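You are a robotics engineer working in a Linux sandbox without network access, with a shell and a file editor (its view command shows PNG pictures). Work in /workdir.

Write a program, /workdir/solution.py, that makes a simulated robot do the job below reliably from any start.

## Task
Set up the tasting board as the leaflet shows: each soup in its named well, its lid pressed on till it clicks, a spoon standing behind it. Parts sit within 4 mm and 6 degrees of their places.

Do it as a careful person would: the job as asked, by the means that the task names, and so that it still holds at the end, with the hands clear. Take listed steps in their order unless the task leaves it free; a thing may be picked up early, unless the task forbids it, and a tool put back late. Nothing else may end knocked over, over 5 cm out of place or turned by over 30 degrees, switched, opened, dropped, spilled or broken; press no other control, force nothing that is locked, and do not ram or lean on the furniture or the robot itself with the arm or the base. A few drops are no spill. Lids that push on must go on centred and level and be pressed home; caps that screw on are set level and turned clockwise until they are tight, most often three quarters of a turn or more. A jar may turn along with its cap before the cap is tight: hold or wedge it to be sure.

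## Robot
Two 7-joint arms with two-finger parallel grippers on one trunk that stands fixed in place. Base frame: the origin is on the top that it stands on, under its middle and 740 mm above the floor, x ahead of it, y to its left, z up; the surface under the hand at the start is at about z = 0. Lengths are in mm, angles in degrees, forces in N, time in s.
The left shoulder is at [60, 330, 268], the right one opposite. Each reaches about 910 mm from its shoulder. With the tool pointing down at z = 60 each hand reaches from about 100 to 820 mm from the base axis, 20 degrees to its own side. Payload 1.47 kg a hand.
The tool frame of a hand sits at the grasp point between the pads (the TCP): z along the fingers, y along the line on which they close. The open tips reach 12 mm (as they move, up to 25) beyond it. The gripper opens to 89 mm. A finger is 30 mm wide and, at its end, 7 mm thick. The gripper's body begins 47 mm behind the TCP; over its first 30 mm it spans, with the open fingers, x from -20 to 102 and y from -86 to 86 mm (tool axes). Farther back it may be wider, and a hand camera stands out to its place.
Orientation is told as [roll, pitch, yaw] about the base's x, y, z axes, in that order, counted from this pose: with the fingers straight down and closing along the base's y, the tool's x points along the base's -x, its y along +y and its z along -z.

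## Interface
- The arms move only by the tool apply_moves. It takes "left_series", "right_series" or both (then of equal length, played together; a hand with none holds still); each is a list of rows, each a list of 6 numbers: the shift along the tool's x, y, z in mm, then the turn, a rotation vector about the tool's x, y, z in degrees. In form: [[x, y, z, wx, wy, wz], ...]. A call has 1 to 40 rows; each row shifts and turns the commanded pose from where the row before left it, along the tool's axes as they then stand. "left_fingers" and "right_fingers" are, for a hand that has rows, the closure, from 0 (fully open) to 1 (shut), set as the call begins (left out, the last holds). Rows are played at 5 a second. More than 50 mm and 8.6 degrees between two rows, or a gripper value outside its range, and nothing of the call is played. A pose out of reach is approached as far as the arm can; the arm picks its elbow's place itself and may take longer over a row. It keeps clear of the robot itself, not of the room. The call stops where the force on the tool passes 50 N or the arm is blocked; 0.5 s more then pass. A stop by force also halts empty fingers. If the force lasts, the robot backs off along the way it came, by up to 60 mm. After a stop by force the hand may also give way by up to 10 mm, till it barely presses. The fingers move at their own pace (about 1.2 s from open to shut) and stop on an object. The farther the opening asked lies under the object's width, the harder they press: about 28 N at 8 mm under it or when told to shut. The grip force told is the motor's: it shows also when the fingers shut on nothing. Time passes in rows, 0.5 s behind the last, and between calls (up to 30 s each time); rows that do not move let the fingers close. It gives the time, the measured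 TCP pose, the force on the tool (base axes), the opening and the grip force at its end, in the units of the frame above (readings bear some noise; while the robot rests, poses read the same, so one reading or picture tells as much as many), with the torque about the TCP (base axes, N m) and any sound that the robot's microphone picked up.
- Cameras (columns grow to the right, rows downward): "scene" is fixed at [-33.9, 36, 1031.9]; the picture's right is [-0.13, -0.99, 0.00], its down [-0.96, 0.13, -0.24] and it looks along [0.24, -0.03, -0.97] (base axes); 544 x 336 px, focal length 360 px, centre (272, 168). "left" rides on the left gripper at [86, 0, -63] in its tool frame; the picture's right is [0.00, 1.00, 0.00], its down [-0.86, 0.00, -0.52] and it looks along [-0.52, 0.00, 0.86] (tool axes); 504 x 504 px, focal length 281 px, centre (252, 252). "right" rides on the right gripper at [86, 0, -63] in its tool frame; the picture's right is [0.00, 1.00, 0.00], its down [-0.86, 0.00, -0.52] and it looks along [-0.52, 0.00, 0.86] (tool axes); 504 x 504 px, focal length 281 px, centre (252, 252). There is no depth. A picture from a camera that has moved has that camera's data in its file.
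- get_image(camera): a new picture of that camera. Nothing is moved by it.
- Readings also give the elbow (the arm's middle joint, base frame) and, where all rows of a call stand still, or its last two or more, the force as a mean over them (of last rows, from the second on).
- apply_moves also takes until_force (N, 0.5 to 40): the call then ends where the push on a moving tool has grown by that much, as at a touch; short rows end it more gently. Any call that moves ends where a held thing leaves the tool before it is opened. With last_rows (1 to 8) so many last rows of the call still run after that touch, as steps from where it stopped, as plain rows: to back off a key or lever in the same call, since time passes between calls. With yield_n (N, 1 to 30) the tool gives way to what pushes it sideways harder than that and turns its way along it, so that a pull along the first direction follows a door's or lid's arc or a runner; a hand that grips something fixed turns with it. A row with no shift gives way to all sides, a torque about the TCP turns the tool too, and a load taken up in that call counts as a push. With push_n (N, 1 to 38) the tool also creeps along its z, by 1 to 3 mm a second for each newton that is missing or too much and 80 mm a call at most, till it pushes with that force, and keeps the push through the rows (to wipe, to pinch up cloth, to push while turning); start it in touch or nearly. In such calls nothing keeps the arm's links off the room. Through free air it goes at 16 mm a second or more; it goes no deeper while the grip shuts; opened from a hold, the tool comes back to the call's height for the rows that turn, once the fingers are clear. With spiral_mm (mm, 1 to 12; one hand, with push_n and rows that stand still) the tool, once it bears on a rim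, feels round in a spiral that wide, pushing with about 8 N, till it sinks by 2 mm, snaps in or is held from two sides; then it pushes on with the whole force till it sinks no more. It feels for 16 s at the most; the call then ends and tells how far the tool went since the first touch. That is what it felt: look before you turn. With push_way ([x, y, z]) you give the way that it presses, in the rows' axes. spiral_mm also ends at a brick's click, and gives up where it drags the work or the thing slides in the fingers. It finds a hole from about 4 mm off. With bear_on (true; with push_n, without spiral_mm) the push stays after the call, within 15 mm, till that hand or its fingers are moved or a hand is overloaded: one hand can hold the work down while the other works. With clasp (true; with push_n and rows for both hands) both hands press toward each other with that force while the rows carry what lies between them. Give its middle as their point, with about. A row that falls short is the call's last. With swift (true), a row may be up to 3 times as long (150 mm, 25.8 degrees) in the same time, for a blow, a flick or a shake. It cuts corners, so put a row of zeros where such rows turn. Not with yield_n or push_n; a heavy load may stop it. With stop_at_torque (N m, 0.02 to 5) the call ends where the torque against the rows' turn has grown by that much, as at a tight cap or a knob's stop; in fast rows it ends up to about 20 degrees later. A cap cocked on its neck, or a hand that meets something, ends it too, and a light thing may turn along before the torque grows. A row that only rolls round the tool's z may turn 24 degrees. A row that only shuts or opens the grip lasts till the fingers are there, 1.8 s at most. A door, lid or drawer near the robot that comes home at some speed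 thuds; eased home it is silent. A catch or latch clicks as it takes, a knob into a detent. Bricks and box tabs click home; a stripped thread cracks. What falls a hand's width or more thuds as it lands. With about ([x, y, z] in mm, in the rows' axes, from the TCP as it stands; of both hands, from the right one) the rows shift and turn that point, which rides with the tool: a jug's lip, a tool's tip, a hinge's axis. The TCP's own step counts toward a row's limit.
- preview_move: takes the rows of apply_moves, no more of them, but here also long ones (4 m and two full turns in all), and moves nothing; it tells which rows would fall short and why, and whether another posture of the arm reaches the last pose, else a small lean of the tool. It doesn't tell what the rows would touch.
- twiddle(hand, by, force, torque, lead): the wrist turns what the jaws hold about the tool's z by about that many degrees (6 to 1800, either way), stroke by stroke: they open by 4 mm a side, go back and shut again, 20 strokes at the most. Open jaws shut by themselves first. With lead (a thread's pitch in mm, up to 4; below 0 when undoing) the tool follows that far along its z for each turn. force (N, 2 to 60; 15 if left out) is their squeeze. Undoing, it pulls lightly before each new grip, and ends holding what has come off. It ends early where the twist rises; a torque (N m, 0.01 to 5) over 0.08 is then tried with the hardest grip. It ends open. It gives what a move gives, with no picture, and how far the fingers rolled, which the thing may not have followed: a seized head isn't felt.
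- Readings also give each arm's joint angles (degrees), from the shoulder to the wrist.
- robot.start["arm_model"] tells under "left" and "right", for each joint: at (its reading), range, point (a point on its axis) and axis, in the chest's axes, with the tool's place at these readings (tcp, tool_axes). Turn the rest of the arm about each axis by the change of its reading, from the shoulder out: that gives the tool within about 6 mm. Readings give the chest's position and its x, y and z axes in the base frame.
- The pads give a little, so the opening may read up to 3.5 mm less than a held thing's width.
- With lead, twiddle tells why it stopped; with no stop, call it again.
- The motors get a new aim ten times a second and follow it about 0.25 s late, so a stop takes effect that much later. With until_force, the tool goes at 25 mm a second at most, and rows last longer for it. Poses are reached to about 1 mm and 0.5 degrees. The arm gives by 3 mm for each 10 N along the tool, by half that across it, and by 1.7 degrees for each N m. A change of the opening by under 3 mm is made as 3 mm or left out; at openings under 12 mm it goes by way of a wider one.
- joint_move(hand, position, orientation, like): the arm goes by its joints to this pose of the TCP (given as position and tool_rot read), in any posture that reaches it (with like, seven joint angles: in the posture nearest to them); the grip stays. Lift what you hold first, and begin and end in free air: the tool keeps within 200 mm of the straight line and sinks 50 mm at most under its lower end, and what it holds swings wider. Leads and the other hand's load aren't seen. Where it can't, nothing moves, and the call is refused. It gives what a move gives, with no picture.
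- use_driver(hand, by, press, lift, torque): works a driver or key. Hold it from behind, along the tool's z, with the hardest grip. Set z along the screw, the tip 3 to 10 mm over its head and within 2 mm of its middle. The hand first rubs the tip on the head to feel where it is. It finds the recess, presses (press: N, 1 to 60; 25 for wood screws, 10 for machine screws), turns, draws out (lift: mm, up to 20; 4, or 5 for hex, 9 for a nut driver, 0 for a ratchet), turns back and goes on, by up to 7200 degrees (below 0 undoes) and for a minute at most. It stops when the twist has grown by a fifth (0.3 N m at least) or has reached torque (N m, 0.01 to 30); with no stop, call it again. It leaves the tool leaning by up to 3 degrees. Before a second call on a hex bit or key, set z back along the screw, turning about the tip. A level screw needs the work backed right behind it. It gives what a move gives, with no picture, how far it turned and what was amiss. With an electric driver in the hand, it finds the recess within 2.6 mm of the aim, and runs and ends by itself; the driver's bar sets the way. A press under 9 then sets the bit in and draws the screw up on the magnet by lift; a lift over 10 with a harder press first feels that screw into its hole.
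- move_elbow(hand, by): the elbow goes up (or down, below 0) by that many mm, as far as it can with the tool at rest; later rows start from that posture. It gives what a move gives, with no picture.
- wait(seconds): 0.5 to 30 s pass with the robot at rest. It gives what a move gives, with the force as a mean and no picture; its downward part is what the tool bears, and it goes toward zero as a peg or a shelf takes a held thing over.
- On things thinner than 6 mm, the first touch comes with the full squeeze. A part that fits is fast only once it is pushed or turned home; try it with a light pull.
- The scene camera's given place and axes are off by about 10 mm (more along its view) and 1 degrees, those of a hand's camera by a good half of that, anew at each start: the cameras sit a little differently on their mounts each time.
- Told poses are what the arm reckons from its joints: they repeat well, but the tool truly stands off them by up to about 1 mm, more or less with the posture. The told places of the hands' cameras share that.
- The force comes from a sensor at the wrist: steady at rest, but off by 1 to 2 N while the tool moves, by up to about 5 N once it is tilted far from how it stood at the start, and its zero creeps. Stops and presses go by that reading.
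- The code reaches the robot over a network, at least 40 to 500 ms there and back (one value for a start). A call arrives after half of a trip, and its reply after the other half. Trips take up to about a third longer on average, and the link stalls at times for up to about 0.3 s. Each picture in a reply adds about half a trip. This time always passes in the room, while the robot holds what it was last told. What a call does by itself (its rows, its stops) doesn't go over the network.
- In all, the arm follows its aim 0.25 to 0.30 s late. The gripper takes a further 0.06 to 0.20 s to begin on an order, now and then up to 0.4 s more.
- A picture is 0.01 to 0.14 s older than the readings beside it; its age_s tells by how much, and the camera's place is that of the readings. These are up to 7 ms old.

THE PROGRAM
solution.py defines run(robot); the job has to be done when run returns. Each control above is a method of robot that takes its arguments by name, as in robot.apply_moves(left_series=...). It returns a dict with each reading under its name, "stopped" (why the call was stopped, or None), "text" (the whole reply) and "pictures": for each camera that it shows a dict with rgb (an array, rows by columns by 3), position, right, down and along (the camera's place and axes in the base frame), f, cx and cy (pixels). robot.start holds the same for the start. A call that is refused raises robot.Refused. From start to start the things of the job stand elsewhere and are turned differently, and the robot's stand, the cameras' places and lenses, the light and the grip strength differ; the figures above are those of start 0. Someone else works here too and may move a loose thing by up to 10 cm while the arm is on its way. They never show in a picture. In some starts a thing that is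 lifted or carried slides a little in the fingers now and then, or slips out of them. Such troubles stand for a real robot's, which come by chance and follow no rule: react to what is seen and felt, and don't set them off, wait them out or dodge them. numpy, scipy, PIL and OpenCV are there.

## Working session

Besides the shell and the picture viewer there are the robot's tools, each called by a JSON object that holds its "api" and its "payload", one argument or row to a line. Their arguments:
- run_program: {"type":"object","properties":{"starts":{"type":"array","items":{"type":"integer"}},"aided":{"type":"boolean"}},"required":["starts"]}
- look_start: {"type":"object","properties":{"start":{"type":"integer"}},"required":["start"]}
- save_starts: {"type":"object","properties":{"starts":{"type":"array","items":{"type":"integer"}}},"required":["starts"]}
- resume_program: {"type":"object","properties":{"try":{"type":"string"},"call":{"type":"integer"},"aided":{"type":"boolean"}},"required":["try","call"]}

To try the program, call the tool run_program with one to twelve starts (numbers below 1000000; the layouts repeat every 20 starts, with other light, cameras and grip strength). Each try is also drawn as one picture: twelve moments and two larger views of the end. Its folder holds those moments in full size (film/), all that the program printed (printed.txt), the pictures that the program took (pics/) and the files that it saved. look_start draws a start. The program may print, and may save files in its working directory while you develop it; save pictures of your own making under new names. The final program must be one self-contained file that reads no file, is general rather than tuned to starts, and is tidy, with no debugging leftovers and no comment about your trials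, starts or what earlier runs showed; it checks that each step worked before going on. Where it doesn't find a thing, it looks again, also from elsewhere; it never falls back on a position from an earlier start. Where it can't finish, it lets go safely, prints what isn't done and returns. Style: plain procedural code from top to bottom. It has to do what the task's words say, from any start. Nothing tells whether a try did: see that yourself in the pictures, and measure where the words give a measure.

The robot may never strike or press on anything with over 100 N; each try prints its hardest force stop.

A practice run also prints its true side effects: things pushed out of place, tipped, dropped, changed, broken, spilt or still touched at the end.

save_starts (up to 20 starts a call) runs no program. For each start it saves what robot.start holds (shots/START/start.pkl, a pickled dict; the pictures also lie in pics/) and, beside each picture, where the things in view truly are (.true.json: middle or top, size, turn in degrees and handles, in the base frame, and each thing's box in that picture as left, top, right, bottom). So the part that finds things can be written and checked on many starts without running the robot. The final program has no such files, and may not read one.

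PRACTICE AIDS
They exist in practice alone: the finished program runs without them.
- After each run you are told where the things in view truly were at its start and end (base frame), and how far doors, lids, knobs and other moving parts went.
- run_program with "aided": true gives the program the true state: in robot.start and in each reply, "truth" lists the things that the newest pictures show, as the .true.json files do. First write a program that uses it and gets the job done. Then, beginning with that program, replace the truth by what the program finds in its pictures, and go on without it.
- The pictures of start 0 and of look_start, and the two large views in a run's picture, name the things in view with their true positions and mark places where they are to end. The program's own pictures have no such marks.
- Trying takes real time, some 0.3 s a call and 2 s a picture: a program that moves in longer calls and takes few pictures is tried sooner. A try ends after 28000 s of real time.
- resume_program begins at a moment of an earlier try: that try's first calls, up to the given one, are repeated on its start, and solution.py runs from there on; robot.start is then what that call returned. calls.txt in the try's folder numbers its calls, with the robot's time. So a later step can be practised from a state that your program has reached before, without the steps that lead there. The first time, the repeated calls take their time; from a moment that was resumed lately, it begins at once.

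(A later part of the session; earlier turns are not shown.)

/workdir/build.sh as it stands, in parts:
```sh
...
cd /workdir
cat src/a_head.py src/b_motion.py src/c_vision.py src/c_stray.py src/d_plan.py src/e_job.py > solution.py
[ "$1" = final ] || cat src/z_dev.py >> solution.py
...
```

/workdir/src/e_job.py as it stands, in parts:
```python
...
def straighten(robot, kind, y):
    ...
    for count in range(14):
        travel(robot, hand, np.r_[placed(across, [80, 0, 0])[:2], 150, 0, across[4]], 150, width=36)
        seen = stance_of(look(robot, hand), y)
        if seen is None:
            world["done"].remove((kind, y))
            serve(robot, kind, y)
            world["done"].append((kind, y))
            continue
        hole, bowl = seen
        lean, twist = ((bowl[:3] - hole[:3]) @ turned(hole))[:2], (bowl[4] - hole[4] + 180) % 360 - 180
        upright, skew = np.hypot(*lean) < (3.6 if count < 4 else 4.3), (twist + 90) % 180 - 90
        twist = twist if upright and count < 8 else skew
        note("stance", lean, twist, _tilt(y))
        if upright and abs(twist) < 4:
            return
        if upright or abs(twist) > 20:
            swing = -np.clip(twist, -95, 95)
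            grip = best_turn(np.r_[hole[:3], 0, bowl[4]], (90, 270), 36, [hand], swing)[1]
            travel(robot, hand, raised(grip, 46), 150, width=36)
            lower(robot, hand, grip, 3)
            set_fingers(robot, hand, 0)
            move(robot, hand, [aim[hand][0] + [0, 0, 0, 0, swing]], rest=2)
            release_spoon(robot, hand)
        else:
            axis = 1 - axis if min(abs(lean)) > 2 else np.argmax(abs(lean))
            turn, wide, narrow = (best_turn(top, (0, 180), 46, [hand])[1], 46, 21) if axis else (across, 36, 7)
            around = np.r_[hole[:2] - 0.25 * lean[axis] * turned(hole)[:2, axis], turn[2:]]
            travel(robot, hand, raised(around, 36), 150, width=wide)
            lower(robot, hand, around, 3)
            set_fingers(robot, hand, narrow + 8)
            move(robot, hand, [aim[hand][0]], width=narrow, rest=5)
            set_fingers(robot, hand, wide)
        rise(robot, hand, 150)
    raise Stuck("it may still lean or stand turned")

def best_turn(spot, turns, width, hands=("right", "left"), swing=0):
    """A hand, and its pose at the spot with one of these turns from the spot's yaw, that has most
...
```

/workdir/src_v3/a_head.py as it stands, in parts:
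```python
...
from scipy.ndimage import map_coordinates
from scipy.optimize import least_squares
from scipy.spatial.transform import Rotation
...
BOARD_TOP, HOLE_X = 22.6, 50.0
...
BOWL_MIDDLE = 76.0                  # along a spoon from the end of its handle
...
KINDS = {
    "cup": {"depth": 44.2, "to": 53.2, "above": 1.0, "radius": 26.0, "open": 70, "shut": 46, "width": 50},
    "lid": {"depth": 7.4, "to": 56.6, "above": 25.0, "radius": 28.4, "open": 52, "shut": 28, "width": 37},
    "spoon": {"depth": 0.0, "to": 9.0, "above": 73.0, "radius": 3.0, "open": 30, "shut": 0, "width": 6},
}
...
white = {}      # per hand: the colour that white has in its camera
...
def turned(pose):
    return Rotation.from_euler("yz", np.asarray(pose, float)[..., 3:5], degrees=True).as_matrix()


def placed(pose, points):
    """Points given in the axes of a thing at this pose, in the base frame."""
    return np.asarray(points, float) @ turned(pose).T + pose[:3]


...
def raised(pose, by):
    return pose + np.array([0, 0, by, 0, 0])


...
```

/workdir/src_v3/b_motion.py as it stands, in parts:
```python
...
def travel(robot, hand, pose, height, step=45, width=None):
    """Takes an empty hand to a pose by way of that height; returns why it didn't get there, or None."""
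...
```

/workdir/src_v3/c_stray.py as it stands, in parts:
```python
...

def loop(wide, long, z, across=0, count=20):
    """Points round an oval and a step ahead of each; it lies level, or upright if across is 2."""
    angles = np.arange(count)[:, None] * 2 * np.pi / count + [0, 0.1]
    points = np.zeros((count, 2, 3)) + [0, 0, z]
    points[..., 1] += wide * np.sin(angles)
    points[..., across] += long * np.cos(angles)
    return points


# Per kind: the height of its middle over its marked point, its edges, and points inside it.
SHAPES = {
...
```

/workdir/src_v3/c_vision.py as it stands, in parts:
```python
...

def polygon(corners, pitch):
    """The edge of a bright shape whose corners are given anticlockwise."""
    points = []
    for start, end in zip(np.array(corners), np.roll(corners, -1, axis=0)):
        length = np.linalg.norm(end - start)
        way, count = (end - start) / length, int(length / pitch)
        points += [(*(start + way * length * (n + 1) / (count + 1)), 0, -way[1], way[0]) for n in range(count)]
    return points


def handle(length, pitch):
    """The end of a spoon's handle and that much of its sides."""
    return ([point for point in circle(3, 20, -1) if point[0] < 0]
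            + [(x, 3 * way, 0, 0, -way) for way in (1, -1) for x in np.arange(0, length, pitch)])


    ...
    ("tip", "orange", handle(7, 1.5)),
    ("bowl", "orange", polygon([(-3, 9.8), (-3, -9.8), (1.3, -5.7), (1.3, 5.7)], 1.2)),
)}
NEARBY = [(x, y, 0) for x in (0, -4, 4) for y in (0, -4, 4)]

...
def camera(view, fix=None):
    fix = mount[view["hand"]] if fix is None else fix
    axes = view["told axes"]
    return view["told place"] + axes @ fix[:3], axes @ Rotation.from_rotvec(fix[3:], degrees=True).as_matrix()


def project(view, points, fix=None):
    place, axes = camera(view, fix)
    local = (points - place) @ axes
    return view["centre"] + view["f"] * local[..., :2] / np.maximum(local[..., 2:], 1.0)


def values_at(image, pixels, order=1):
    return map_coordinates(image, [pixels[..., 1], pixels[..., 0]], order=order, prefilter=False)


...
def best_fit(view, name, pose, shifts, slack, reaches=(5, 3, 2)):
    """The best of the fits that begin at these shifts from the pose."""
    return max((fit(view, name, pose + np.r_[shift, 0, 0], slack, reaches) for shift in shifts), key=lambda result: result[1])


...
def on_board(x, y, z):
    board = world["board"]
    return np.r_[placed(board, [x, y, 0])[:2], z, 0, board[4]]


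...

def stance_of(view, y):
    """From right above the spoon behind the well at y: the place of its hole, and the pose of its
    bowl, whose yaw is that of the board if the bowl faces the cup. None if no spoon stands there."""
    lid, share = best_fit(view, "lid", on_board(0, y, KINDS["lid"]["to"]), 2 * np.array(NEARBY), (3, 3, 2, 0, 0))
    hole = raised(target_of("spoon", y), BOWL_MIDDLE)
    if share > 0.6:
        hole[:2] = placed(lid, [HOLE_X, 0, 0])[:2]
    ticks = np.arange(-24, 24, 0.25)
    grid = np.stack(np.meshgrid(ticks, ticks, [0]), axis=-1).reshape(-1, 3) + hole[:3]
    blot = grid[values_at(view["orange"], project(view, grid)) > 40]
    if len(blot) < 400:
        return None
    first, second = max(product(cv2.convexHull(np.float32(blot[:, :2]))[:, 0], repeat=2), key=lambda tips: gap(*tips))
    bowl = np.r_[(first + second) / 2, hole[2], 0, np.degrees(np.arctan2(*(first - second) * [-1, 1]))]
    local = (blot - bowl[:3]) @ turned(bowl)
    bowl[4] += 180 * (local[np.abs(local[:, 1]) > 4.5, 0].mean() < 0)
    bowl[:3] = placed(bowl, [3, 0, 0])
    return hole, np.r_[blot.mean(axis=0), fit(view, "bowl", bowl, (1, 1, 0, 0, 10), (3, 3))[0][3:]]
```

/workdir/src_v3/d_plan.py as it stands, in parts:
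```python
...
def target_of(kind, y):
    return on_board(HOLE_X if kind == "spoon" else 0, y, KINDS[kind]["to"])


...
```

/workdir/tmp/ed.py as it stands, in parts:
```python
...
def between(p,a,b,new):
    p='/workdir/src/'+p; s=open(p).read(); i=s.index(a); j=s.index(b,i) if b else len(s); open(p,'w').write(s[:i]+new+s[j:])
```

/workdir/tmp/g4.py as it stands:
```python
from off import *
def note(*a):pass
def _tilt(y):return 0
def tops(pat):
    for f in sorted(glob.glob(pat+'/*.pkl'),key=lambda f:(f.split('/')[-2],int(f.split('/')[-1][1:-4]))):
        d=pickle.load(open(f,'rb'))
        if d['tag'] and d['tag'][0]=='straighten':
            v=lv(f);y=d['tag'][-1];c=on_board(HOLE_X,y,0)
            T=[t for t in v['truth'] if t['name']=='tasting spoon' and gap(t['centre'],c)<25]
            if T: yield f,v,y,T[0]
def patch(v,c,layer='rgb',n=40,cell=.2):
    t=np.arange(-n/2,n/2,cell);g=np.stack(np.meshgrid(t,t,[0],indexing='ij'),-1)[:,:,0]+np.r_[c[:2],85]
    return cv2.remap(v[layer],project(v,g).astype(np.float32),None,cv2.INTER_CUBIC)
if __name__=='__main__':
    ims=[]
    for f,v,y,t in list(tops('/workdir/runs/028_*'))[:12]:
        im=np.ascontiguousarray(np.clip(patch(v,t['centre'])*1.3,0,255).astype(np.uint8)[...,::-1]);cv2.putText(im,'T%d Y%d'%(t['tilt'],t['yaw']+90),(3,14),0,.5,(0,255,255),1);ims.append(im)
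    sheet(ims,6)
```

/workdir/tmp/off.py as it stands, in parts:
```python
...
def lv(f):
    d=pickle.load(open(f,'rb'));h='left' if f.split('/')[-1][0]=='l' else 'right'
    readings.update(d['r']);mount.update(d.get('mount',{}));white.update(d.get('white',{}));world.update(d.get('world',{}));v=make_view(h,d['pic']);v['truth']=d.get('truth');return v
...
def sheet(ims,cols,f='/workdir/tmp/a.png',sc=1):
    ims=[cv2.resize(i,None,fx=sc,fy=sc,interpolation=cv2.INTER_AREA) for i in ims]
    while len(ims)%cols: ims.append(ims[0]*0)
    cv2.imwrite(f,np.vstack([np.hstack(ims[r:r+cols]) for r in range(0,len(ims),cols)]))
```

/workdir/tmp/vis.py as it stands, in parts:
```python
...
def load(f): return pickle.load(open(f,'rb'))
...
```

View /workdir/tmp/a.png

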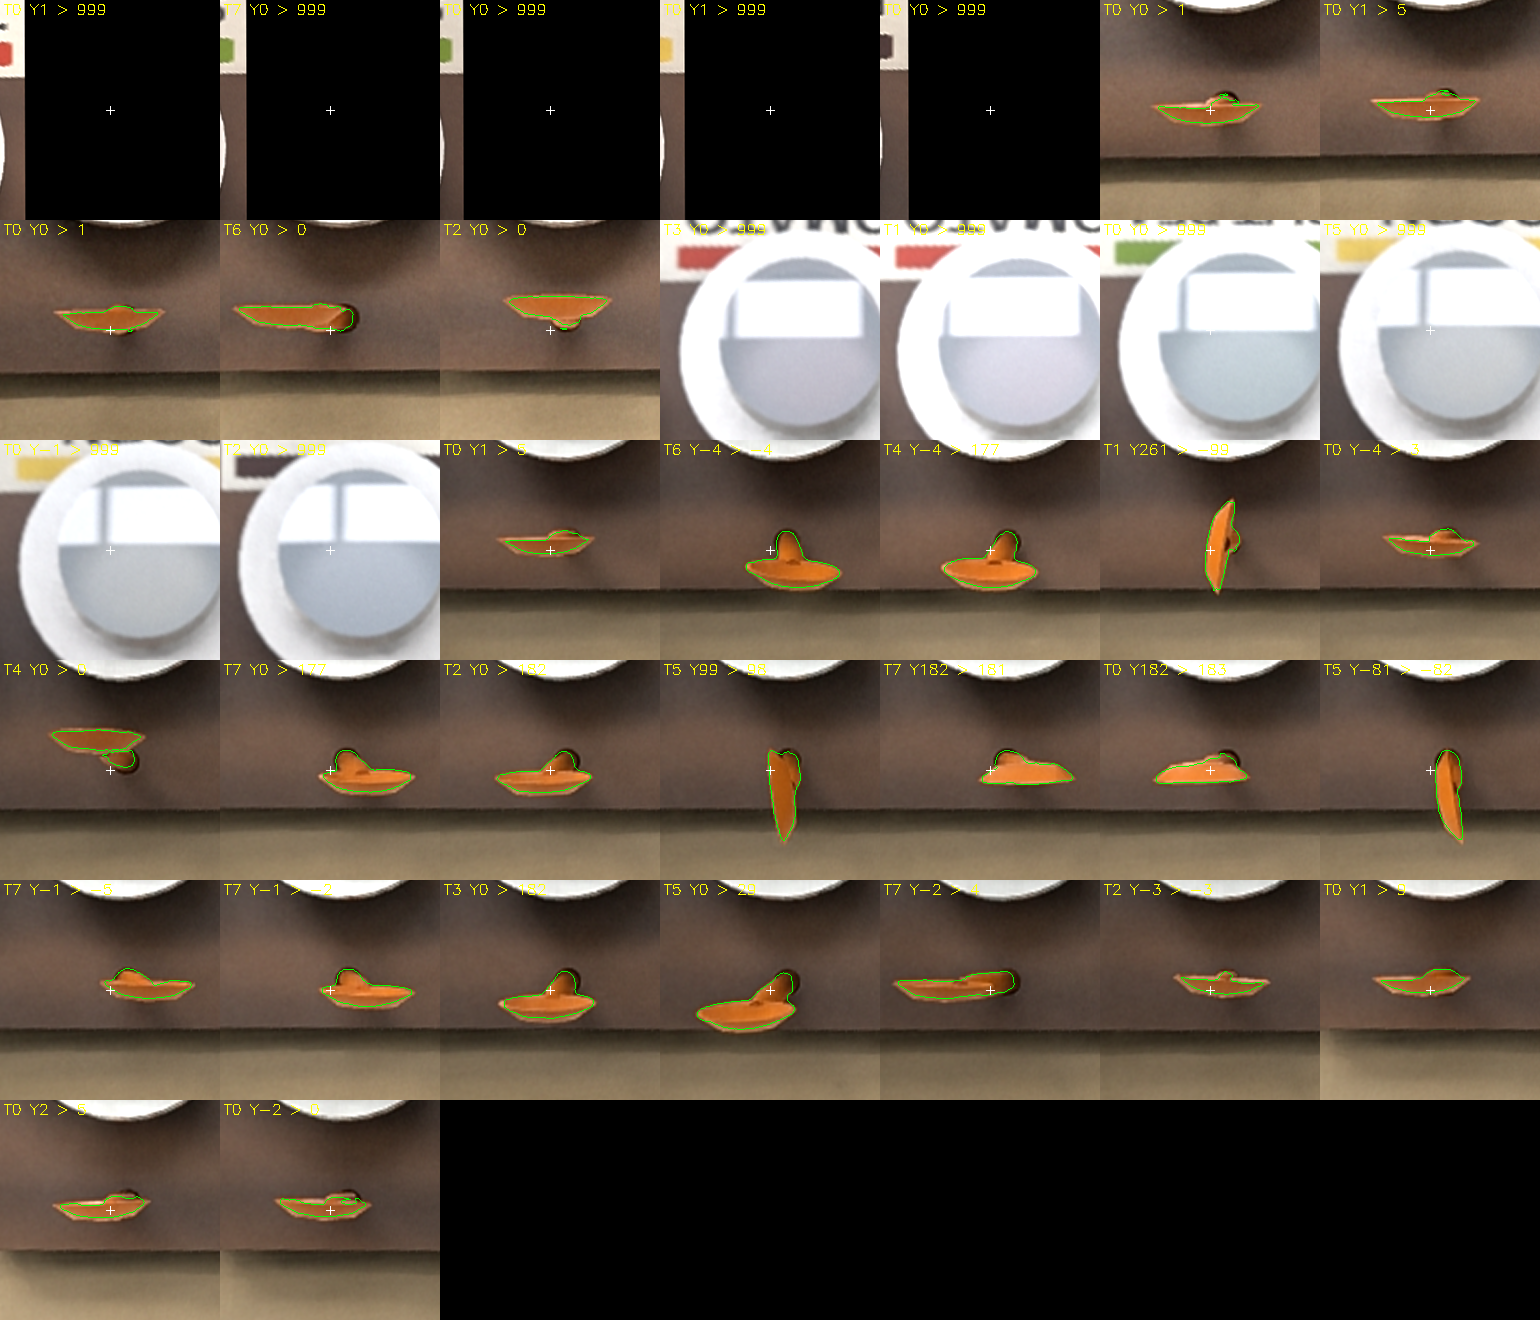

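```bash
cd /workdir/tmp && cat > g8.py <<'EOF'
from g4 import *
import sys
D=[]
for f,v,y,t in tops('/workdir/runs/0[23][089]_start[1-58]*'):
    if 'start8' in f or '020' in f: continue
    lid, share = best_fit(v, "lid", on_board(0, y, KINDS["lid"]["to"]), 2 * np.array(NEARBY), (3, 3, 2, 0, 0))
    hole = raised(target_of("spoon", y), BOWL_MIDDLE)
    if share > 0.6: hole[:2] = placed(lid, [HOLE_X, 0, 0])[:2]
    ticks = np.arange(-24, 24, 0.25)
    grid = np.stack(np.meshgrid(ticks, ticks, [0]), axis=-1)[:,:,0] + hole[:3]
    px=project(v,grid)
    rgb=np.dstack([values_at(v['rgb'][...,k],px,3) for k in range(3)])*255/white[v['hand']]
    B=[b for b in v['truth'] if b['name']=='tasting board'][0]
    D.append(dict(f=f,rgb=rgb.astype(np.float32),cam=camera(v)[0]-hole[:3],T=t['tilt'],Y=t['yaw']+90,c=np.array(t['centre'][:2])-B['centre'][:2]-[50,y],share=share))
pickle.dump(D,open('tops.pk','wb'));print(len(D))
ims=[]
for d in D[::3][:21]:
    r=d['rgb'];ims.append(np.hstack([np.clip(r[48:-48,48:-48,::-1],0,255),np.dstack([np.clip((r[...,0]-r[...,2])*1.5,0,255)[48:-48,48:-48]]*3)]).astype(np.uint8))
    w=(r[...,0]-r[...,2]);print(d['f'][14:],np.percentile(w,[30,60,90,97,99]).round(),end=' | ')
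sheet(ims,7)
EOF
python3 g8.py
```

```text
68
028_start15/r002.pkl [ 17.  28.  38. 111. 123.] | 028_start15/r031.pkl [ 16.  25.  36.  79. 119.] | 028_start15/r053.pkl [ 17.  24.  35.  57. 122.] | 028_start15/r074.pkl [ 21.  28.  41.  80. 116.] | 029_start15/r021.pkl [ 17.  27.  36.  75. 109.] | 029_start15/r042.pkl [ 15.  23.  33.  73. 104.] | 029_start15/r071.pkl [ 15.  24.  34.  77. 106.] | 029_start15/r098.pkl [15. 24. 33. 58. 98.] | 029_start15/r126.pkl [ 15.  24.  33.  52. 100.] | 029_start15/r148.pkl [ 17.  23.  35.  53. 134.] | 029_start15/r169.pkl [19. 25. 37. 52. 95.] | 030_start1/r317.pkl [ 21.  33.  46.  61. 103.] | 030_start2/r344.pkl [ 19.  34.  43.  58. 102.] | 030_start2/r350.pkl [ 23.  29.  45.  72. 111.] | 030_start4/r383.pkl [ 23.  39.  52.  72. 121.] | 030_start4/r396.pkl [ 22.  29.  45.  68. 114.] | 030_start5/r349.pkl [ 17.  29.  40. 113. 149.] | 030_start5/r378.pkl [ 18.  30.  42.  65. 103.] | 030_start5/r398.pkl [ 19.  30.  43.  91. 132.] | 030_start5/r427.pkl [ 19.  29.  43.  80. 151.] | 030_start5/r456.pkl [ 20.  30.  44.  88. 138.] | 
```

View /workdir/tmp/a.png

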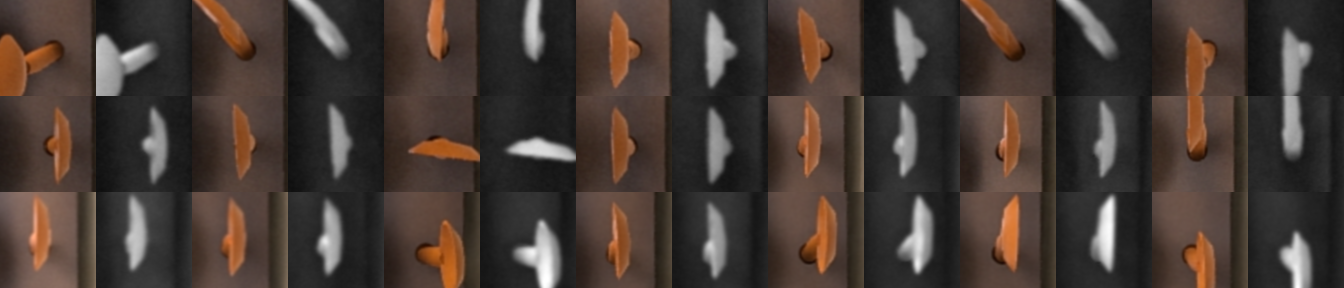

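```bash
cd /workdir/tmp && cat > g9.py <<'EOF'
import pickle,numpy as np,cv2,time,sys
from scipy.optimize import minimize
from scipy.spatial.transform import Rotation
np.set_printoptions(precision=1,suppress=True,linewidth=170)
D=pickle.load(open('tops.pk','rb'))
a=np.arange(16)*np.pi/8
def shape(p):
    xr,wr,hr,xb,wb,hb,rh=p
    bowl=np.r_[np.c_[a*0+xr,wr*np.cos(a),76+hr*np.sin(a)],np.c_[a*0+xb,wb*np.cos(a),76+hb*np.sin(a)]]
    handle=np.r_[np.c_[rh*np.cos(a),rh*np.sin(a),a*0+14],np.c_[rh*np.cos(a),rh*np.sin(a),a*0+60]]
    return np.array([bowl,handle])
def cover(patch,cam,S,s):
    c,n=np.cos(np.radians(s[2]*2)),np.sin(np.radians(s[2]*2))
    P=S@np.array([[c,n,0],[-n,c,0],[s[0]/76,s[1]/76,1]])+[s[3],s[4],-76]
    Q=(cam+(P-cam)*cam[2]/(cam[2]-P[...,2:]))[...,:2]
    m=np.zeros(patch.shape,np.uint8)
    for q in Q: cv2.fillConvexPoly(m,cv2.convexHull(np.int32((q+24)*4*16+.5)),255,cv2.LINE_AA,4)
    return (m*patch).sum()/255/16-1.0*(s[3]**2+s[4]**2)
def stance(d,S,th=62):
    patch=np.clip((d['rgb'][...,0]-d['rgb'][...,2]-th)/20,-1,1)
    mid=np.argwhere(patch>.9).mean(0)[::-1]/4-24
    res=[]
    st=sorted([np.r_[mid*1.15,yaw/2,0,0] for yaw in range(0,180,10)],key=lambda s:-cover(patch,d['cam'],S,s)-cover(patch,d['cam'],S,s+[0,0,90,0,0]))[0]
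    for s in (st,st+[0,0,90,0,0]):
        r=minimize(lambda s:-cover(patch,d['cam'],S,s),s,method='Nelder-Mead',options=dict(initial_simplex=s+np.r_[np.zeros((1,5)),np.diag([2,2,4,1,1])],xatol=.05,fatol=.05))
        res.append((-r.fun,r.x))
    res.sort(key=lambda r:-r[0])
    return res,np.maximum(patch,0).sum()/16
if __name__=='__main__':
    p=np.array([-3,9.8,16,1.3,5.7,10,3]) if len(sys.argv)<2 else np.array(eval(sys.argv[1]))
    S=shape(p);t0=time.time();R=[]
    for d in D:
        res,tot=stance(d,S);s=res[0][1]
        R.append([d['T'],np.degrees(np.hypot(*s[:2])/76),d['Y'],(s[2]*2-d['Y']+180)%360-180,res[0][0]-res[1][0],res[0][0]/tot,s[3],s[4]]);d['s']=s;d['sok']=abs(R[-1][3])<30
    print((time.time()-t0)/len(D))
    R=np.array(sorted(R))
    for k in range(0,len(R),2): print('   '.join(' '.join('%6.1f'%x for x in r[:5])+' %4.2f'%r[5] for r in R[k:k+2]))
    G=[d for d in D if d['sok']]
    P=[np.clip((d['rgb'][...,0]-d['rgb'][...,2]-62)/20,-1,1) for d in G]
    r=minimize(lambda p:-sum(cover(q,d['cam'],shape(p),d['s']) for q,d in zip(P,G)),p,method='Nelder-Mead',options=dict(xatol=.05,fatol=1,initial_simplex=p+np.r_[np.zeros((1,7)),np.eye(7)*.7]))
    print(r.x.round(1).tolist())
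EOF
python3 g9.py
```

```text
0.028471767902374268
   0.0    0.1    1.0    3.4    8.2 0.78      0.0    0.2    0.0    6.1    6.9 0.76
   0.0    0.3    1.0    4.9    6.8 0.73      0.0    0.5    1.0    4.6    6.4 0.75
   0.0    0.5   -4.0    4.8    6.7 0.82      0.0    0.5    0.0    1.0    9.9 0.87
   0.0    0.6   -1.0    3.7    5.8 0.82      0.0    0.7    2.0    4.8   10.3 0.81
   0.0    0.7    1.0    3.7   10.4 0.76      0.0    0.7    0.0    5.4   10.5 0.75
   0.0    0.9    0.0    1.3   11.1 0.67      0.0    1.0    0.0    3.9    7.2 0.78
   0.0    1.1    1.0    2.2    6.6 0.82      0.0    1.1    0.0    0.5    8.5 0.67
   0.0    1.1    0.0   -0.4   20.0 0.86      0.0    1.1   -2.0    2.3    8.5 0.75
   0.0    1.4   -8.0    0.2   16.4 0.83      0.0    1.5    1.0    0.3   15.6 0.81
   0.0    1.5    0.0   -0.6   13.6 0.76      0.0    2.0  182.0    0.4   12.2 0.89
   1.0    1.0    0.0    2.1    9.3 0.89      1.0    1.5  261.0   -2.7    7.0 0.82
   1.0    2.2   -4.0   -0.5   11.4 0.73      2.0    0.4    0.0   -1.4   14.8 0.84
   2.0    1.6    0.0    6.4    4.6 0.81      2.0    2.1   -3.0    3.9    7.2 0.66
   2.0    2.3   -7.0    0.7   14.2 0.80      2.0    2.6   -3.0    0.5   12.0 0.79
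   2.0    2.6    0.0    3.3    9.9 0.83      2.0    2.7  182.0   -3.3   11.6 0.75
   3.0    1.8  180.0    6.5    7.0 0.75      3.0    2.7    0.0    1.4    4.4 0.70
   3.0    2.8    0.0    7.4    0.9 0.77      3.0    2.8  -83.0   -0.3   13.4 0.81
   3.0    2.9    0.0    0.9   13.1 0.86      3.0    3.5   -1.0    0.2   11.8 0.83
   4.0    2.4    0.0   -2.0    5.1 0.79      4.0    3.7   -1.0    0.6    8.6 0.78
   4.0    4.2   -4.0    4.5    1.4 0.83      5.0    4.1   -1.0   -0.2   15.3 0.87
   5.0    4.3  183.0   -5.5   10.6 0.77      5.0    4.3  -81.0   -5.6   14.4 0.85
   5.0    4.6    0.0    8.4   10.5 0.86      5.0    4.7    0.0   -5.3    8.7 0.85
   5.0    5.1   99.0   -0.5    8.0 0.85      6.0    4.7    0.0   -0.3    5.2 0.81
   6.0    5.0   -8.0    0.9    1.1 0.78      6.0    5.4   -4.0   -5.6    0.4 0.80
   7.0    3.8    0.0 -179.7    0.9 0.85      7.0    4.6    1.0 -167.0    1.3 0.82
   7.0    4.9   -2.0   -0.6   23.8 0.91      7.0    5.0   -2.0    7.5   12.9 0.88
   7.0    5.0   -4.0 -169.7    1.4 0.86      7.0    5.0   -1.0   -5.6    8.0 0.80
   7.0    5.2   -1.0   -6.1    7.2 0.82      7.0    5.6    0.0    4.1    2.3 0.81
   7.0    5.7    0.0   -6.7    6.0 0.81      7.0    5.7  184.0    0.2   24.2 0.92
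   7.0    5.9  182.0   -0.7   15.1 0.89      7.0    6.3   -6.0   -1.7    0.9 0.82
   7.0    6.4   -8.0   -1.7    2.1 0.84      8.0    6.8   -1.0    0.3   11.3 0.89
   8.0    6.9  -45.0    6.8    9.4 0.80      8.0    7.1  -45.0    6.2   10.1 0.86
   9.0    5.6  225.0 -179.0    0.9 0.87      9.0    6.7   -3.0   -0.2   19.7 0.91
   9.0    6.8   -3.0    0.2   20.7 0.91      9.0    8.0  225.0   -3.1    0.2 0.86
[-2.7, 9.4, 17.1, 0.7, 6.0, 10.0, 2.8]
```

```bash
cd /workdir/tmp && cat > g10.py <<'EOF'
from g9 import *
S=shape([-2.7,9.4,17.1,.7,6,10,2.8]);ims=[]
for d in [d for d in D if d['T']==0 and abs(d['Y'])<3][3:][::2][:8]:
    res,tot=stance(d,S);s=res[0][1];r=d['rgb'][48:-48,68:-68]
    im=np.hstack([np.clip(r[...,::-1],0,255),np.dstack([np.clip((r[...,0]-r[...,2])*1.5,0,255)]*3),np.dstack([np.clip(r[...,0],0,255)]*3)]).astype(np.uint8)
    im=cv2.resize(im,None,fx=2.3,fy=2.3,interpolation=cv2.INTER_CUBIC);cv2.putText(im,'%d>%.1f '%(d['Y'],s[2]*2)+str(d['cam'].round().tolist()),(3,14),0,.5,(0,255,255),1);ims.append(im)
while len(ims)%4: ims.append(ims[0]*0)
cv2.imwrite('a.png',np.vstack([np.hstack(ims[k:k+4]) for k in range(0,len(ims),4)]))
EOF
python3 g10.py
```

```text
(no output)
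```

View /workdir/tmp/a.png

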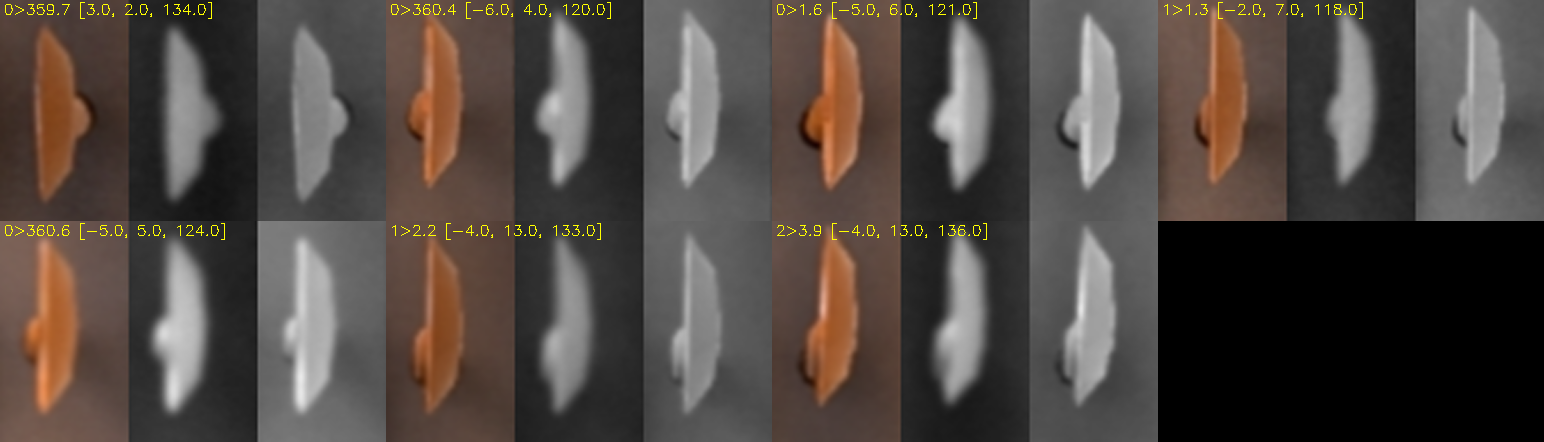

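```bash
cd /workdir/tmp && cat > g11.py <<'EOF'
from g9 import *
p=np.array([-2.7,9.4,17.1,.7,6,10,2.8])
P=[np.clip((d['rgb'][...,0]-d['rgb'][...,2]-62)/20,-1,1) for d in D]
for it in range(4):
    S=shape(p)
    for d,q in zip(D,P):
        s=d.get('s',np.r_[np.argwhere(q>.9).mean(0)[::-1]/4-24,0,0,0]);s[2]=d['Y']/2
        tl=lambda s:np.degrees(np.hypot(*s[:2])/76)
        r=minimize(lambda s:-cover(q,d['cam'],S,s)+20*(s[2]*2-d['Y'])**2+2*(tl(s)-d['T'])**2,s,method='Nelder-Mead',options=dict(initial_simplex=s+np.r_[np.zeros((1,5)),np.diag([2,2,.2,1,1])],xatol=.05,fatol=.05));d['s']=r.x
    r=minimize(lambda p:-sum(cover(q,d['cam'],shape(p),d['s']+[0,0,0,p[7]*0 if len(p)>7 else 0,0]) for q,d in zip(P,D)),p,method='Nelder-Mead',options=dict(xatol=.05,fatol=1,initial_simplex=p+np.r_[np.zeros((1,7)),np.eye(7)*.7]))
    p=r.x;print(p.round(1).tolist(),r.fun/len(D),np.mean([d['s'][3:] for d in D],0))
EOF
python3 g11.py | tee g11.out; python3 g9.py "$(tail -1 g11.out | sed 's/\].*/]/')"
```

```text
[-2.5, 9.4, 17.4, 0.4, 6.0, 10.1, 2.8] -74.04042432440438 [-0.3 -0.5]
[-2.4, 9.4, 17.1, 0.4, 6.0, 9.8, 2.8] -74.82847549632858 [-0.4 -0.6]
[-2.4, 9.4, 16.6, 0.5, 6.0, 8.9, 2.8] -75.1023304471197 [-0.4 -0.6]
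[-2.4, 9.4, 16.4, 0.5, 6.0, 8.7, 2.8] -75.30456657826738 [-0.4 -0.6]
0.030229011002708885
   0.0    0.4    0.0   -0.3   13.5 0.98      0.0    0.5   -8.0    0.7   13.1 0.96
   0.0    0.5    1.0    0.0    8.2 0.92      0.0    0.6   -4.0    0.0   10.0 0.95
   0.0    0.7    0.0   -0.2   11.3 0.94      0.0    0.8    1.0    0.0   13.2 0.97
   0.0    0.9   -1.0   -0.3   10.3 0.94      0.0    0.9    0.0   -0.3   12.2 0.95
   0.0    0.9    0.0    0.6    9.5 0.94      0.0    0.9    1.0   -1.0   10.7 0.95
   0.0    0.9    0.0    0.2   12.0 0.91      0.0    1.0   -2.0   -0.4    9.8 0.92
   0.0    1.0    0.0    0.2    9.4 0.92      0.0    1.1    1.0   -1.1   11.3 0.94
   0.0    1.1    1.0    1.5    6.2 0.88      0.0    1.1    0.0    0.0   11.0 0.95
   0.0    1.2    2.0    0.4    8.9 0.93      0.0    1.2    0.0    0.2   13.2 0.95
   0.0    1.2  182.0   -1.7   10.5 0.92      0.0    1.6    1.0   -0.8   11.5 0.94
   1.0    0.9  261.0   -0.4   15.0 0.98      1.0    1.6    0.0   -1.9    9.0 0.89
   1.0    1.6   -4.0    0.0   11.2 0.95      2.0    1.2    0.0    0.2   12.6 0.97
   2.0    1.9   -7.0    0.4   10.9 0.96      2.0    2.0   -3.0   -1.0    7.9 0.90
   2.0    2.2   -3.0   -0.4   11.1 0.94      2.0    2.7    0.0   -0.6    9.4 0.92
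   2.0    2.7  182.0    0.3   13.9 0.95      2.0    2.8    0.0   -0.0   13.2 0.93
   3.0    2.0  180.0    1.0   11.3 0.94      3.0    2.8  -83.0   -0.3   11.5 0.92
   3.0    3.4    0.0    0.1    8.9 0.94      3.0    3.5   -1.0   -0.7   11.8 0.96
   3.0    3.5    0.0   -0.0    8.6 0.92      3.0    3.6    0.0   -0.5    7.9 0.91
   4.0    3.1    0.0   -0.2    9.4 0.92      4.0    4.0   -1.0   -0.9   10.4 0.93
   4.0    5.1   -4.0   -0.8   10.7 0.95      5.0    4.5   -1.0   -1.1   15.0 0.96
   5.0    4.6  -81.0    0.4   14.9 0.96      5.0    4.9   99.0    0.5    8.4 0.93
   5.0    4.9  183.0    0.2    9.6 0.91      5.0    5.5    0.0    1.0   14.8 0.93
   5.0    5.5    0.0   -0.2   13.9 0.94      6.0    5.0    0.0    0.7    3.7 0.92
   6.0    5.3   -8.0   -0.1    5.2 0.91      6.0    6.2   -4.0    0.1   10.2 0.95
   7.0    5.7   -1.0   -0.8   13.2 0.92      7.0    5.7   -2.0   -0.5   11.8 0.97
   7.0    5.9  182.0    0.5   11.6 0.91      7.0    5.9   -2.0    2.3    8.4 0.93
   7.0    6.2   -8.0    0.4    4.5 0.94      7.0    6.3    1.0   -0.7    3.1 0.91
   7.0    6.3   -1.0   -0.3   13.8 0.93      7.0    6.5   -6.0    0.3    3.1 0.91
   7.0    6.5   -4.0   -1.2    2.9 0.91      7.0    6.6    0.0    0.9   12.3 0.93
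   7.0    6.7  184.0    0.5   14.7 0.96      7.0    6.9    0.0   -0.7   11.8 0.95
   7.0    7.0    0.0   -0.2    8.0 0.94      8.0    7.2  -45.0    2.6    6.2 0.90
   8.0    7.5  -45.0    1.9    4.9 0.92      8.0    7.5   -1.0   -1.2   14.8 0.96
   9.0    7.3   -3.0   -0.9   13.6 0.97      9.0    7.5   -3.0   -0.9   13.6 0.97
   9.0    8.8  225.0    0.3    7.8 0.97      9.0    9.0  225.0   -0.0    7.4 0.96
[-2.4, 9.4, 16.3, 0.5, 6.0, 8.3, 2.8]
```

```bash
cd /workdir && cat > tmp/e6.py <<'EOF'
import sys; sys.path.insert(0,'tmp'); from ed import *
between('c_vision.py','def stance_of(view, y):',None,'''def stance_of(view, y):
    """From right above the spoon behind the well at y, by fitting its silhouette: its hole's pose at
    the height of the bowl, and the spoon's lean (x, y) and twist in degrees. None if it isn't there."""
    lid, share = best_fit(view, "lid", on_board(0, y, KINDS["lid"]["to"]), 2 * np.array(NEARBY), (3, 3, 2, 0, 0))
    hole = raised(target_of("spoon", y), BOWL_MIDDLE)
    if share > 0.6:
        hole[:2] = placed(lid, [HOLE_X, 0, 0])[:2]
    ticks = np.arange(-24, 24, 0.25)
    grid = np.stack(np.meshgrid(ticks, ticks, [0]), axis=-1)[:, :, 0]
    pixels, eye = project(view, placed(hole, grid)), (camera(view)[0] - hole[:3]) @ turned(hole)
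    blot = grid[values_at(view["orange"], pixels) > 30]
    if len(blot) < 300:
        return None
    warm = values_at(view["rgb"] @ ([255, 0, -255] / white[view["hand"]]), pixels, order=3)
    warm = np.clip((warm - np.percentile(warm, 30, axis=0) - 36) / 20, -1, 1)

    def mismatch(stance):
        axes = turned([0, 0, 0, 0, stance[2]]).T + np.outer([0, 0, 1], np.radians([*stance[:2], 0]))
        points = SPOON_PARTS @ axes + [*stance[3:], -BOWL_MIDDLE] - eye
        mask = np.zeros(warm.shape, np.uint8)
        for part in (eye - points * eye[2] / points[..., 2:])[..., :2]:
            cv2.fillConvexPoly(mask, cv2.convexHull(np.int32((part + 24) * 64 + 0.5)), 255, cv2.LINE_AA, 4)
        return stance[3:] @ stance[3:] - (mask * warm).sum() / (255 * 16)

    starts = np.array([[np.r_[0.87 * blot.mean(axis=0)[:2], twist + half, 0, 0] for half in (0, 180)] for twist in range(0, 180, 10)])
    steps = np.vstack([np.zeros(5), np.diag([1.5, 1.5, 8, 1, 1])])
    fits = [minimize(mismatch, start, method="Nelder-Mead", options={"initial_simplex": start + steps, "xatol": 0.05, "fatol": 0.05})
            for start in min(starts, key=lambda pair: sum(map(mismatch, pair)))]
    stance = min(fits, key=lambda result: result.fun).x
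    return hole, stance[:2], (stance[2] + 180) % 360 - 180


''')
sub('c_vision.py','''    ("bowl", "orange", polygon([(-3, 9.8), (-3, -9.8), (1.3, -5.7), (1.3, 5.7)], 1.2)),
)}
''',''')}
''')
between('c_vision.py','def polygon(corners','def handle(','''def loop(wide, long, z, across=0, count=20):
    """Points round an oval and a step ahead of each; it lies level, or upright if across is 2."""
    angles = np.arange(count)[:, None] * 2 * np.pi / count + [0, 0.1]
    points = np.zeros((count, 2, 3)) + [0, 0, z]
    points[..., 1] += wide * np.sin(angles)
    points[..., across] += long * np.cos(angles)
    return points


''')
sub('c_vision.py','''NEARBY = [''','''SPOON_PARTS = np.array([np.vstack([loop(9.4, 16.3, BOWL_MIDDLE, 2) - [2.4, 0, 0], loop(6, 8.4, BOWL_MIDDLE, 2) + [0.5, 0, 0]]),
                        np.vstack([loop(2.8, 2.8, 14), loop(2.8, 2.8, 60)])])[:, :, 0]
NEARBY = [''')
between('c_stray.py','def loop(','# Per kind: the height','')
sub('a_head.py','import least_squares','import least_squares, minimize')
between('e_job.py','        hole, bowl = seen','            travel(robot, hand, raised(grip, 46)','''        hole, lean, twist = seen
        upright = np.hypot(*lean) < (3.6 if count < 5 else 4.5)
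        note("stance", lean, twist, _tilt(y))
        if upright and abs(twist) < 4:
            return
        if upright or abs((twist + 90) % 180 - 90) > 20:
            swing = -np.clip(twist, -95, 95)
            grip = best_turn(hole + [0, 0, 0, 0, twist], (90, 270), 36, [hand], swing)[1]
''')
sub('e_job.py','hole[:2] - 0.25 * lean[axis]','hole[:2] - 0.27 * lean[axis]')
EOF
python3 tmp/e6.py; ./build.sh; cd tmp; cat > g12.py <<'EOF'
from g4 import *
import sys
R=[]
for f,v,y,t in tops(sys.argv[1]):
    if 'start7' in f or '020' in f: continue
    hole,lean,tw=stance_of(v,y);R.append((t['tilt'],np.hypot(*lean),(tw-t['yaw']-90+180)%360-180,'start8' in f))
R=np.array(R)
for T in range(10):
    r=R[R[:,0]==T];print(T,np.sort(r[r[:,3]==0,1]).round(1).tolist(),'yaw',np.abs(r[r[:,3]==0,2]).max().round(1),'| s8',r[r[:,3]==1,1:3].round(1).tolist())
EOF
python3 g12.py '/workdir/runs/0[23][089]_start*'; cd ..; sh tmp/lg.sh runs/030_start7 "== serve cup -120" "== hunt" 230 | head -40
```

```text
1446 solution.py
0 [0.3, 0.4, 0.4, 0.5, 0.7, 0.7, 0.8, 0.8, 0.8, 0.8, 0.8, 0.8, 0.9, 1.0, 1.1, 1.1, 1.2, 1.2, 1.3, 2.1] yaw 1.7 | s8 [[1.6, 0.3], [1.7, 2.5], [0.5, 0.5], [1.0, -0.3]]
1 [1.1, 1.4, 1.7] yaw 0.5 | s8 []
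2 [1.3, 2.0, 2.0, 2.4, 2.8, 2.8, 2.9] yaw 1.3 | s8 [[1.3, 0.9], [0.6, -1.1], [1.8, -1.7]]
3 [2.5, 3.1, 3.3, 3.6, 3.6, 3.7] yaw 0.9 | s8 [[2.7, -0.6], [3.2, -0.9], [2.2, -1.0]]
4 [3.2, 3.9, 5.1] yaw 1.0 | s8 [[4.3, -0.4]]
5 [4.2, 4.5, 4.5, 4.6, 5.6, 5.9] yaw 1.1 | s8 [[5.8, -0.4]]
6 [5.3, 5.5, 6.4] yaw 0.3 | s8 []
7 [5.7, 5.7, 5.8, 6.2, 6.2, 6.2, 6.3, 6.3, 6.4, 6.8, 6.8, 6.9, 6.9] yaw 1.2 | s8 [[5.6, -0.2], [7.3, -0.8], [6.9, -0.9], [4.8, 1.5], [5.9, -1.4], [6.2, -0.6], [5.3, -0.2], [4.9, 170.8], [6.0, -0.4], [4.6, 0.6], [6.5, -0.8], [6.5, -0.2]]
8 [7.3, 7.7, 7.7] yaw 1.5 | s8 [[8.1, 0.2]]
9 [7.5, 7.7, 9.1, 9.1] yaw 1.2 | s8 []
== serve cup -120
== fetch cup -120
 # choose_grip cup -> ('left', ([455. , 290.9, 44.2, 0. , 0. ]), ([455. , 290.9, 45.2, 0. , 90. ]), ([ 418.3, -127.9, 54.2, 0. , 90. ])) cpu 0.15
82 l {'left': 0.21} [455.0, 290.7, 99.3] [0.1, 0.1, 90.1] F [0.1, -0.2, 0.7] w 70.0 t 148.0 
83 l PIC black d[0.0, 0.3, -76.3] z[0.0, 45.0] yaw171.0 tilt0
 # sight cup -120 -> [455.3 290.9 44.7 0. 0. ] cpu 0.2
84 l [455.4, 291.3, 79.3] [0.1, 0.1, 90.1] F [0.1, -0.1, 0.3] w 70.0 t 150.5 
85 l PIC black d[-0.4, -0.3, -56.3] z[0.0, 45.0] yaw171.0 tilt0
 # sight cup -120 -> [455.2 290.5 45. 0. 0. ] cpu 0.2
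86 l {'until_force': 4} [455.5, 290.5, 55.1] [0.1, 0.1, 90.1] F [0.3, -0.2, 0.3] w 70.0 t 153.2 
87 l {'until_force': 4} [455.9, 290.3, 44.9] [0.1, 0.1, 90.1] F [0.1, -0.2, 0.5] w 70.0 t 154.7 
88 l {'left': 0.48} [456.0, 290.3, 45.3] [0.0, 0.1, 90.1] F [0.0, -0.2, 1.0] w 49.6 t 156.2 
== deliver left cup -120
90 l [455.6, 289.9, 75.3] [0.0, 0.1, 90.1] F [0.0, 0.1, -0.2] w 49.6 t 159.1 
91 l [418.2, -129.1, 90.8] [0.1, 0.1, 90.0] F [0.2, -0.1, -0.2] w 49.6 t 166.6 
92 l PIC black d[1.8, 1.1, -23.8] z[43.0, 91.0] yaw170.0 tilt3
 # held cup [ 2.3 -2.3 8.1] -1.7 0.49
== put_aside left
94 l [240.7, -28.6, 90.8] [0.0, 0.1, 116.6] F [0.0, -0.3, -0.1] w 49.6 t 171.8 
95 l {'until_force': 3} [240.5, -27.8, 63.0] [0.0, 0.0, 116.7] F [0.3, -0.1, 0.6] w 46.0 t 173.7 ['stopped in row 6 (left hand): the held thing left the tool']
96 l {'left': 0.19} [240.3, -27.8, 62.8] [0.0, 0.1, 116.6] F [0.2, -0.1, 0.6] w 72.0 t 175.2 
97 l {'left': 0.19} [240.3, -27.8, 62.8] [0.0, 0.1, 116.6] F [0.2, -0.1, 0.7] w 72.0 t 176.3 
98 l [240.2, -28.0, 179.9] [0.0, 0.1, 116.7] F [0.1, -0.2, 0.4] w 72.0 t 178.4 
```

```bash
cd /workdir/tmp && grep -n "PIC" ../runs/030_start7/log.txt | sed -n 22,34p | cut -c1-120; cat > h2.py <<'EOF'
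from off import *
import sys
ims=[]
for f in sys.argv[2:]:
    v=lv('/workdir/runs/'+f+'.pkl');ims.append(np.ascontiguousarray(v['rgb'].astype(np.uint8)[::-1,::-1,::-1]))
sheet(ims,int(sys.argv[1]))
EOF
ls ../runs/030_start7/l0[4-9]*.pkl ../runs/030_start7/[lr]1[01]?.pkl | xargs -n1 basename | tr '\n' ' '
```

```text
92:67 l PIC corn d[0.0, 0.2, -57.3] z[0.0, 45.0] yaw-37.0 tilt0
100:74 l PIC corn d[0.5, 1.1, -22.8] z[46.0, 91.0] yaw-37.0 tilt0
110:80 l PIC corn d[-0.2, 0.3, -80.8] z[9.0, 54.0] yaw-37.0 tilt0
116:83 l PIC black d[0.0, 0.3, -76.3] z[0.0, 45.0] yaw171.0 tilt0
119:85 l PIC black d[-0.4, -0.3, -56.3] z[0.0, 45.0] yaw171.0 tilt0
127:92 l PIC black d[1.8, 1.1, -23.8] z[43.0, 91.0] yaw170.0 tilt3
137:100 l PIC 
139:102 l PIC 
141:104 l PIC 
143:106 l PIC 
146:108 l PIC 
149:110 l PIC 
151:112 l PIC 
l044.pkl l047.pkl l049.pkl l056.pkl l062.pkl l065.pkl l067.pkl l074.pkl l080.pkl l083.pkl l085.pkl l092.pkl l100.pkl l102.pkl l104.pkl l106.pkl l108.pkl l110.pkl l112.pkl l114.pkl l116.pkl l118.pkl 
```

```bash
cd /workdir/tmp && python3 h2.py 3 030_start7/l092 030_start7/l074 030_start7/l100 030_start7/l102 030_start7/l104 030_start7/l106
```

```text
(no output)
```

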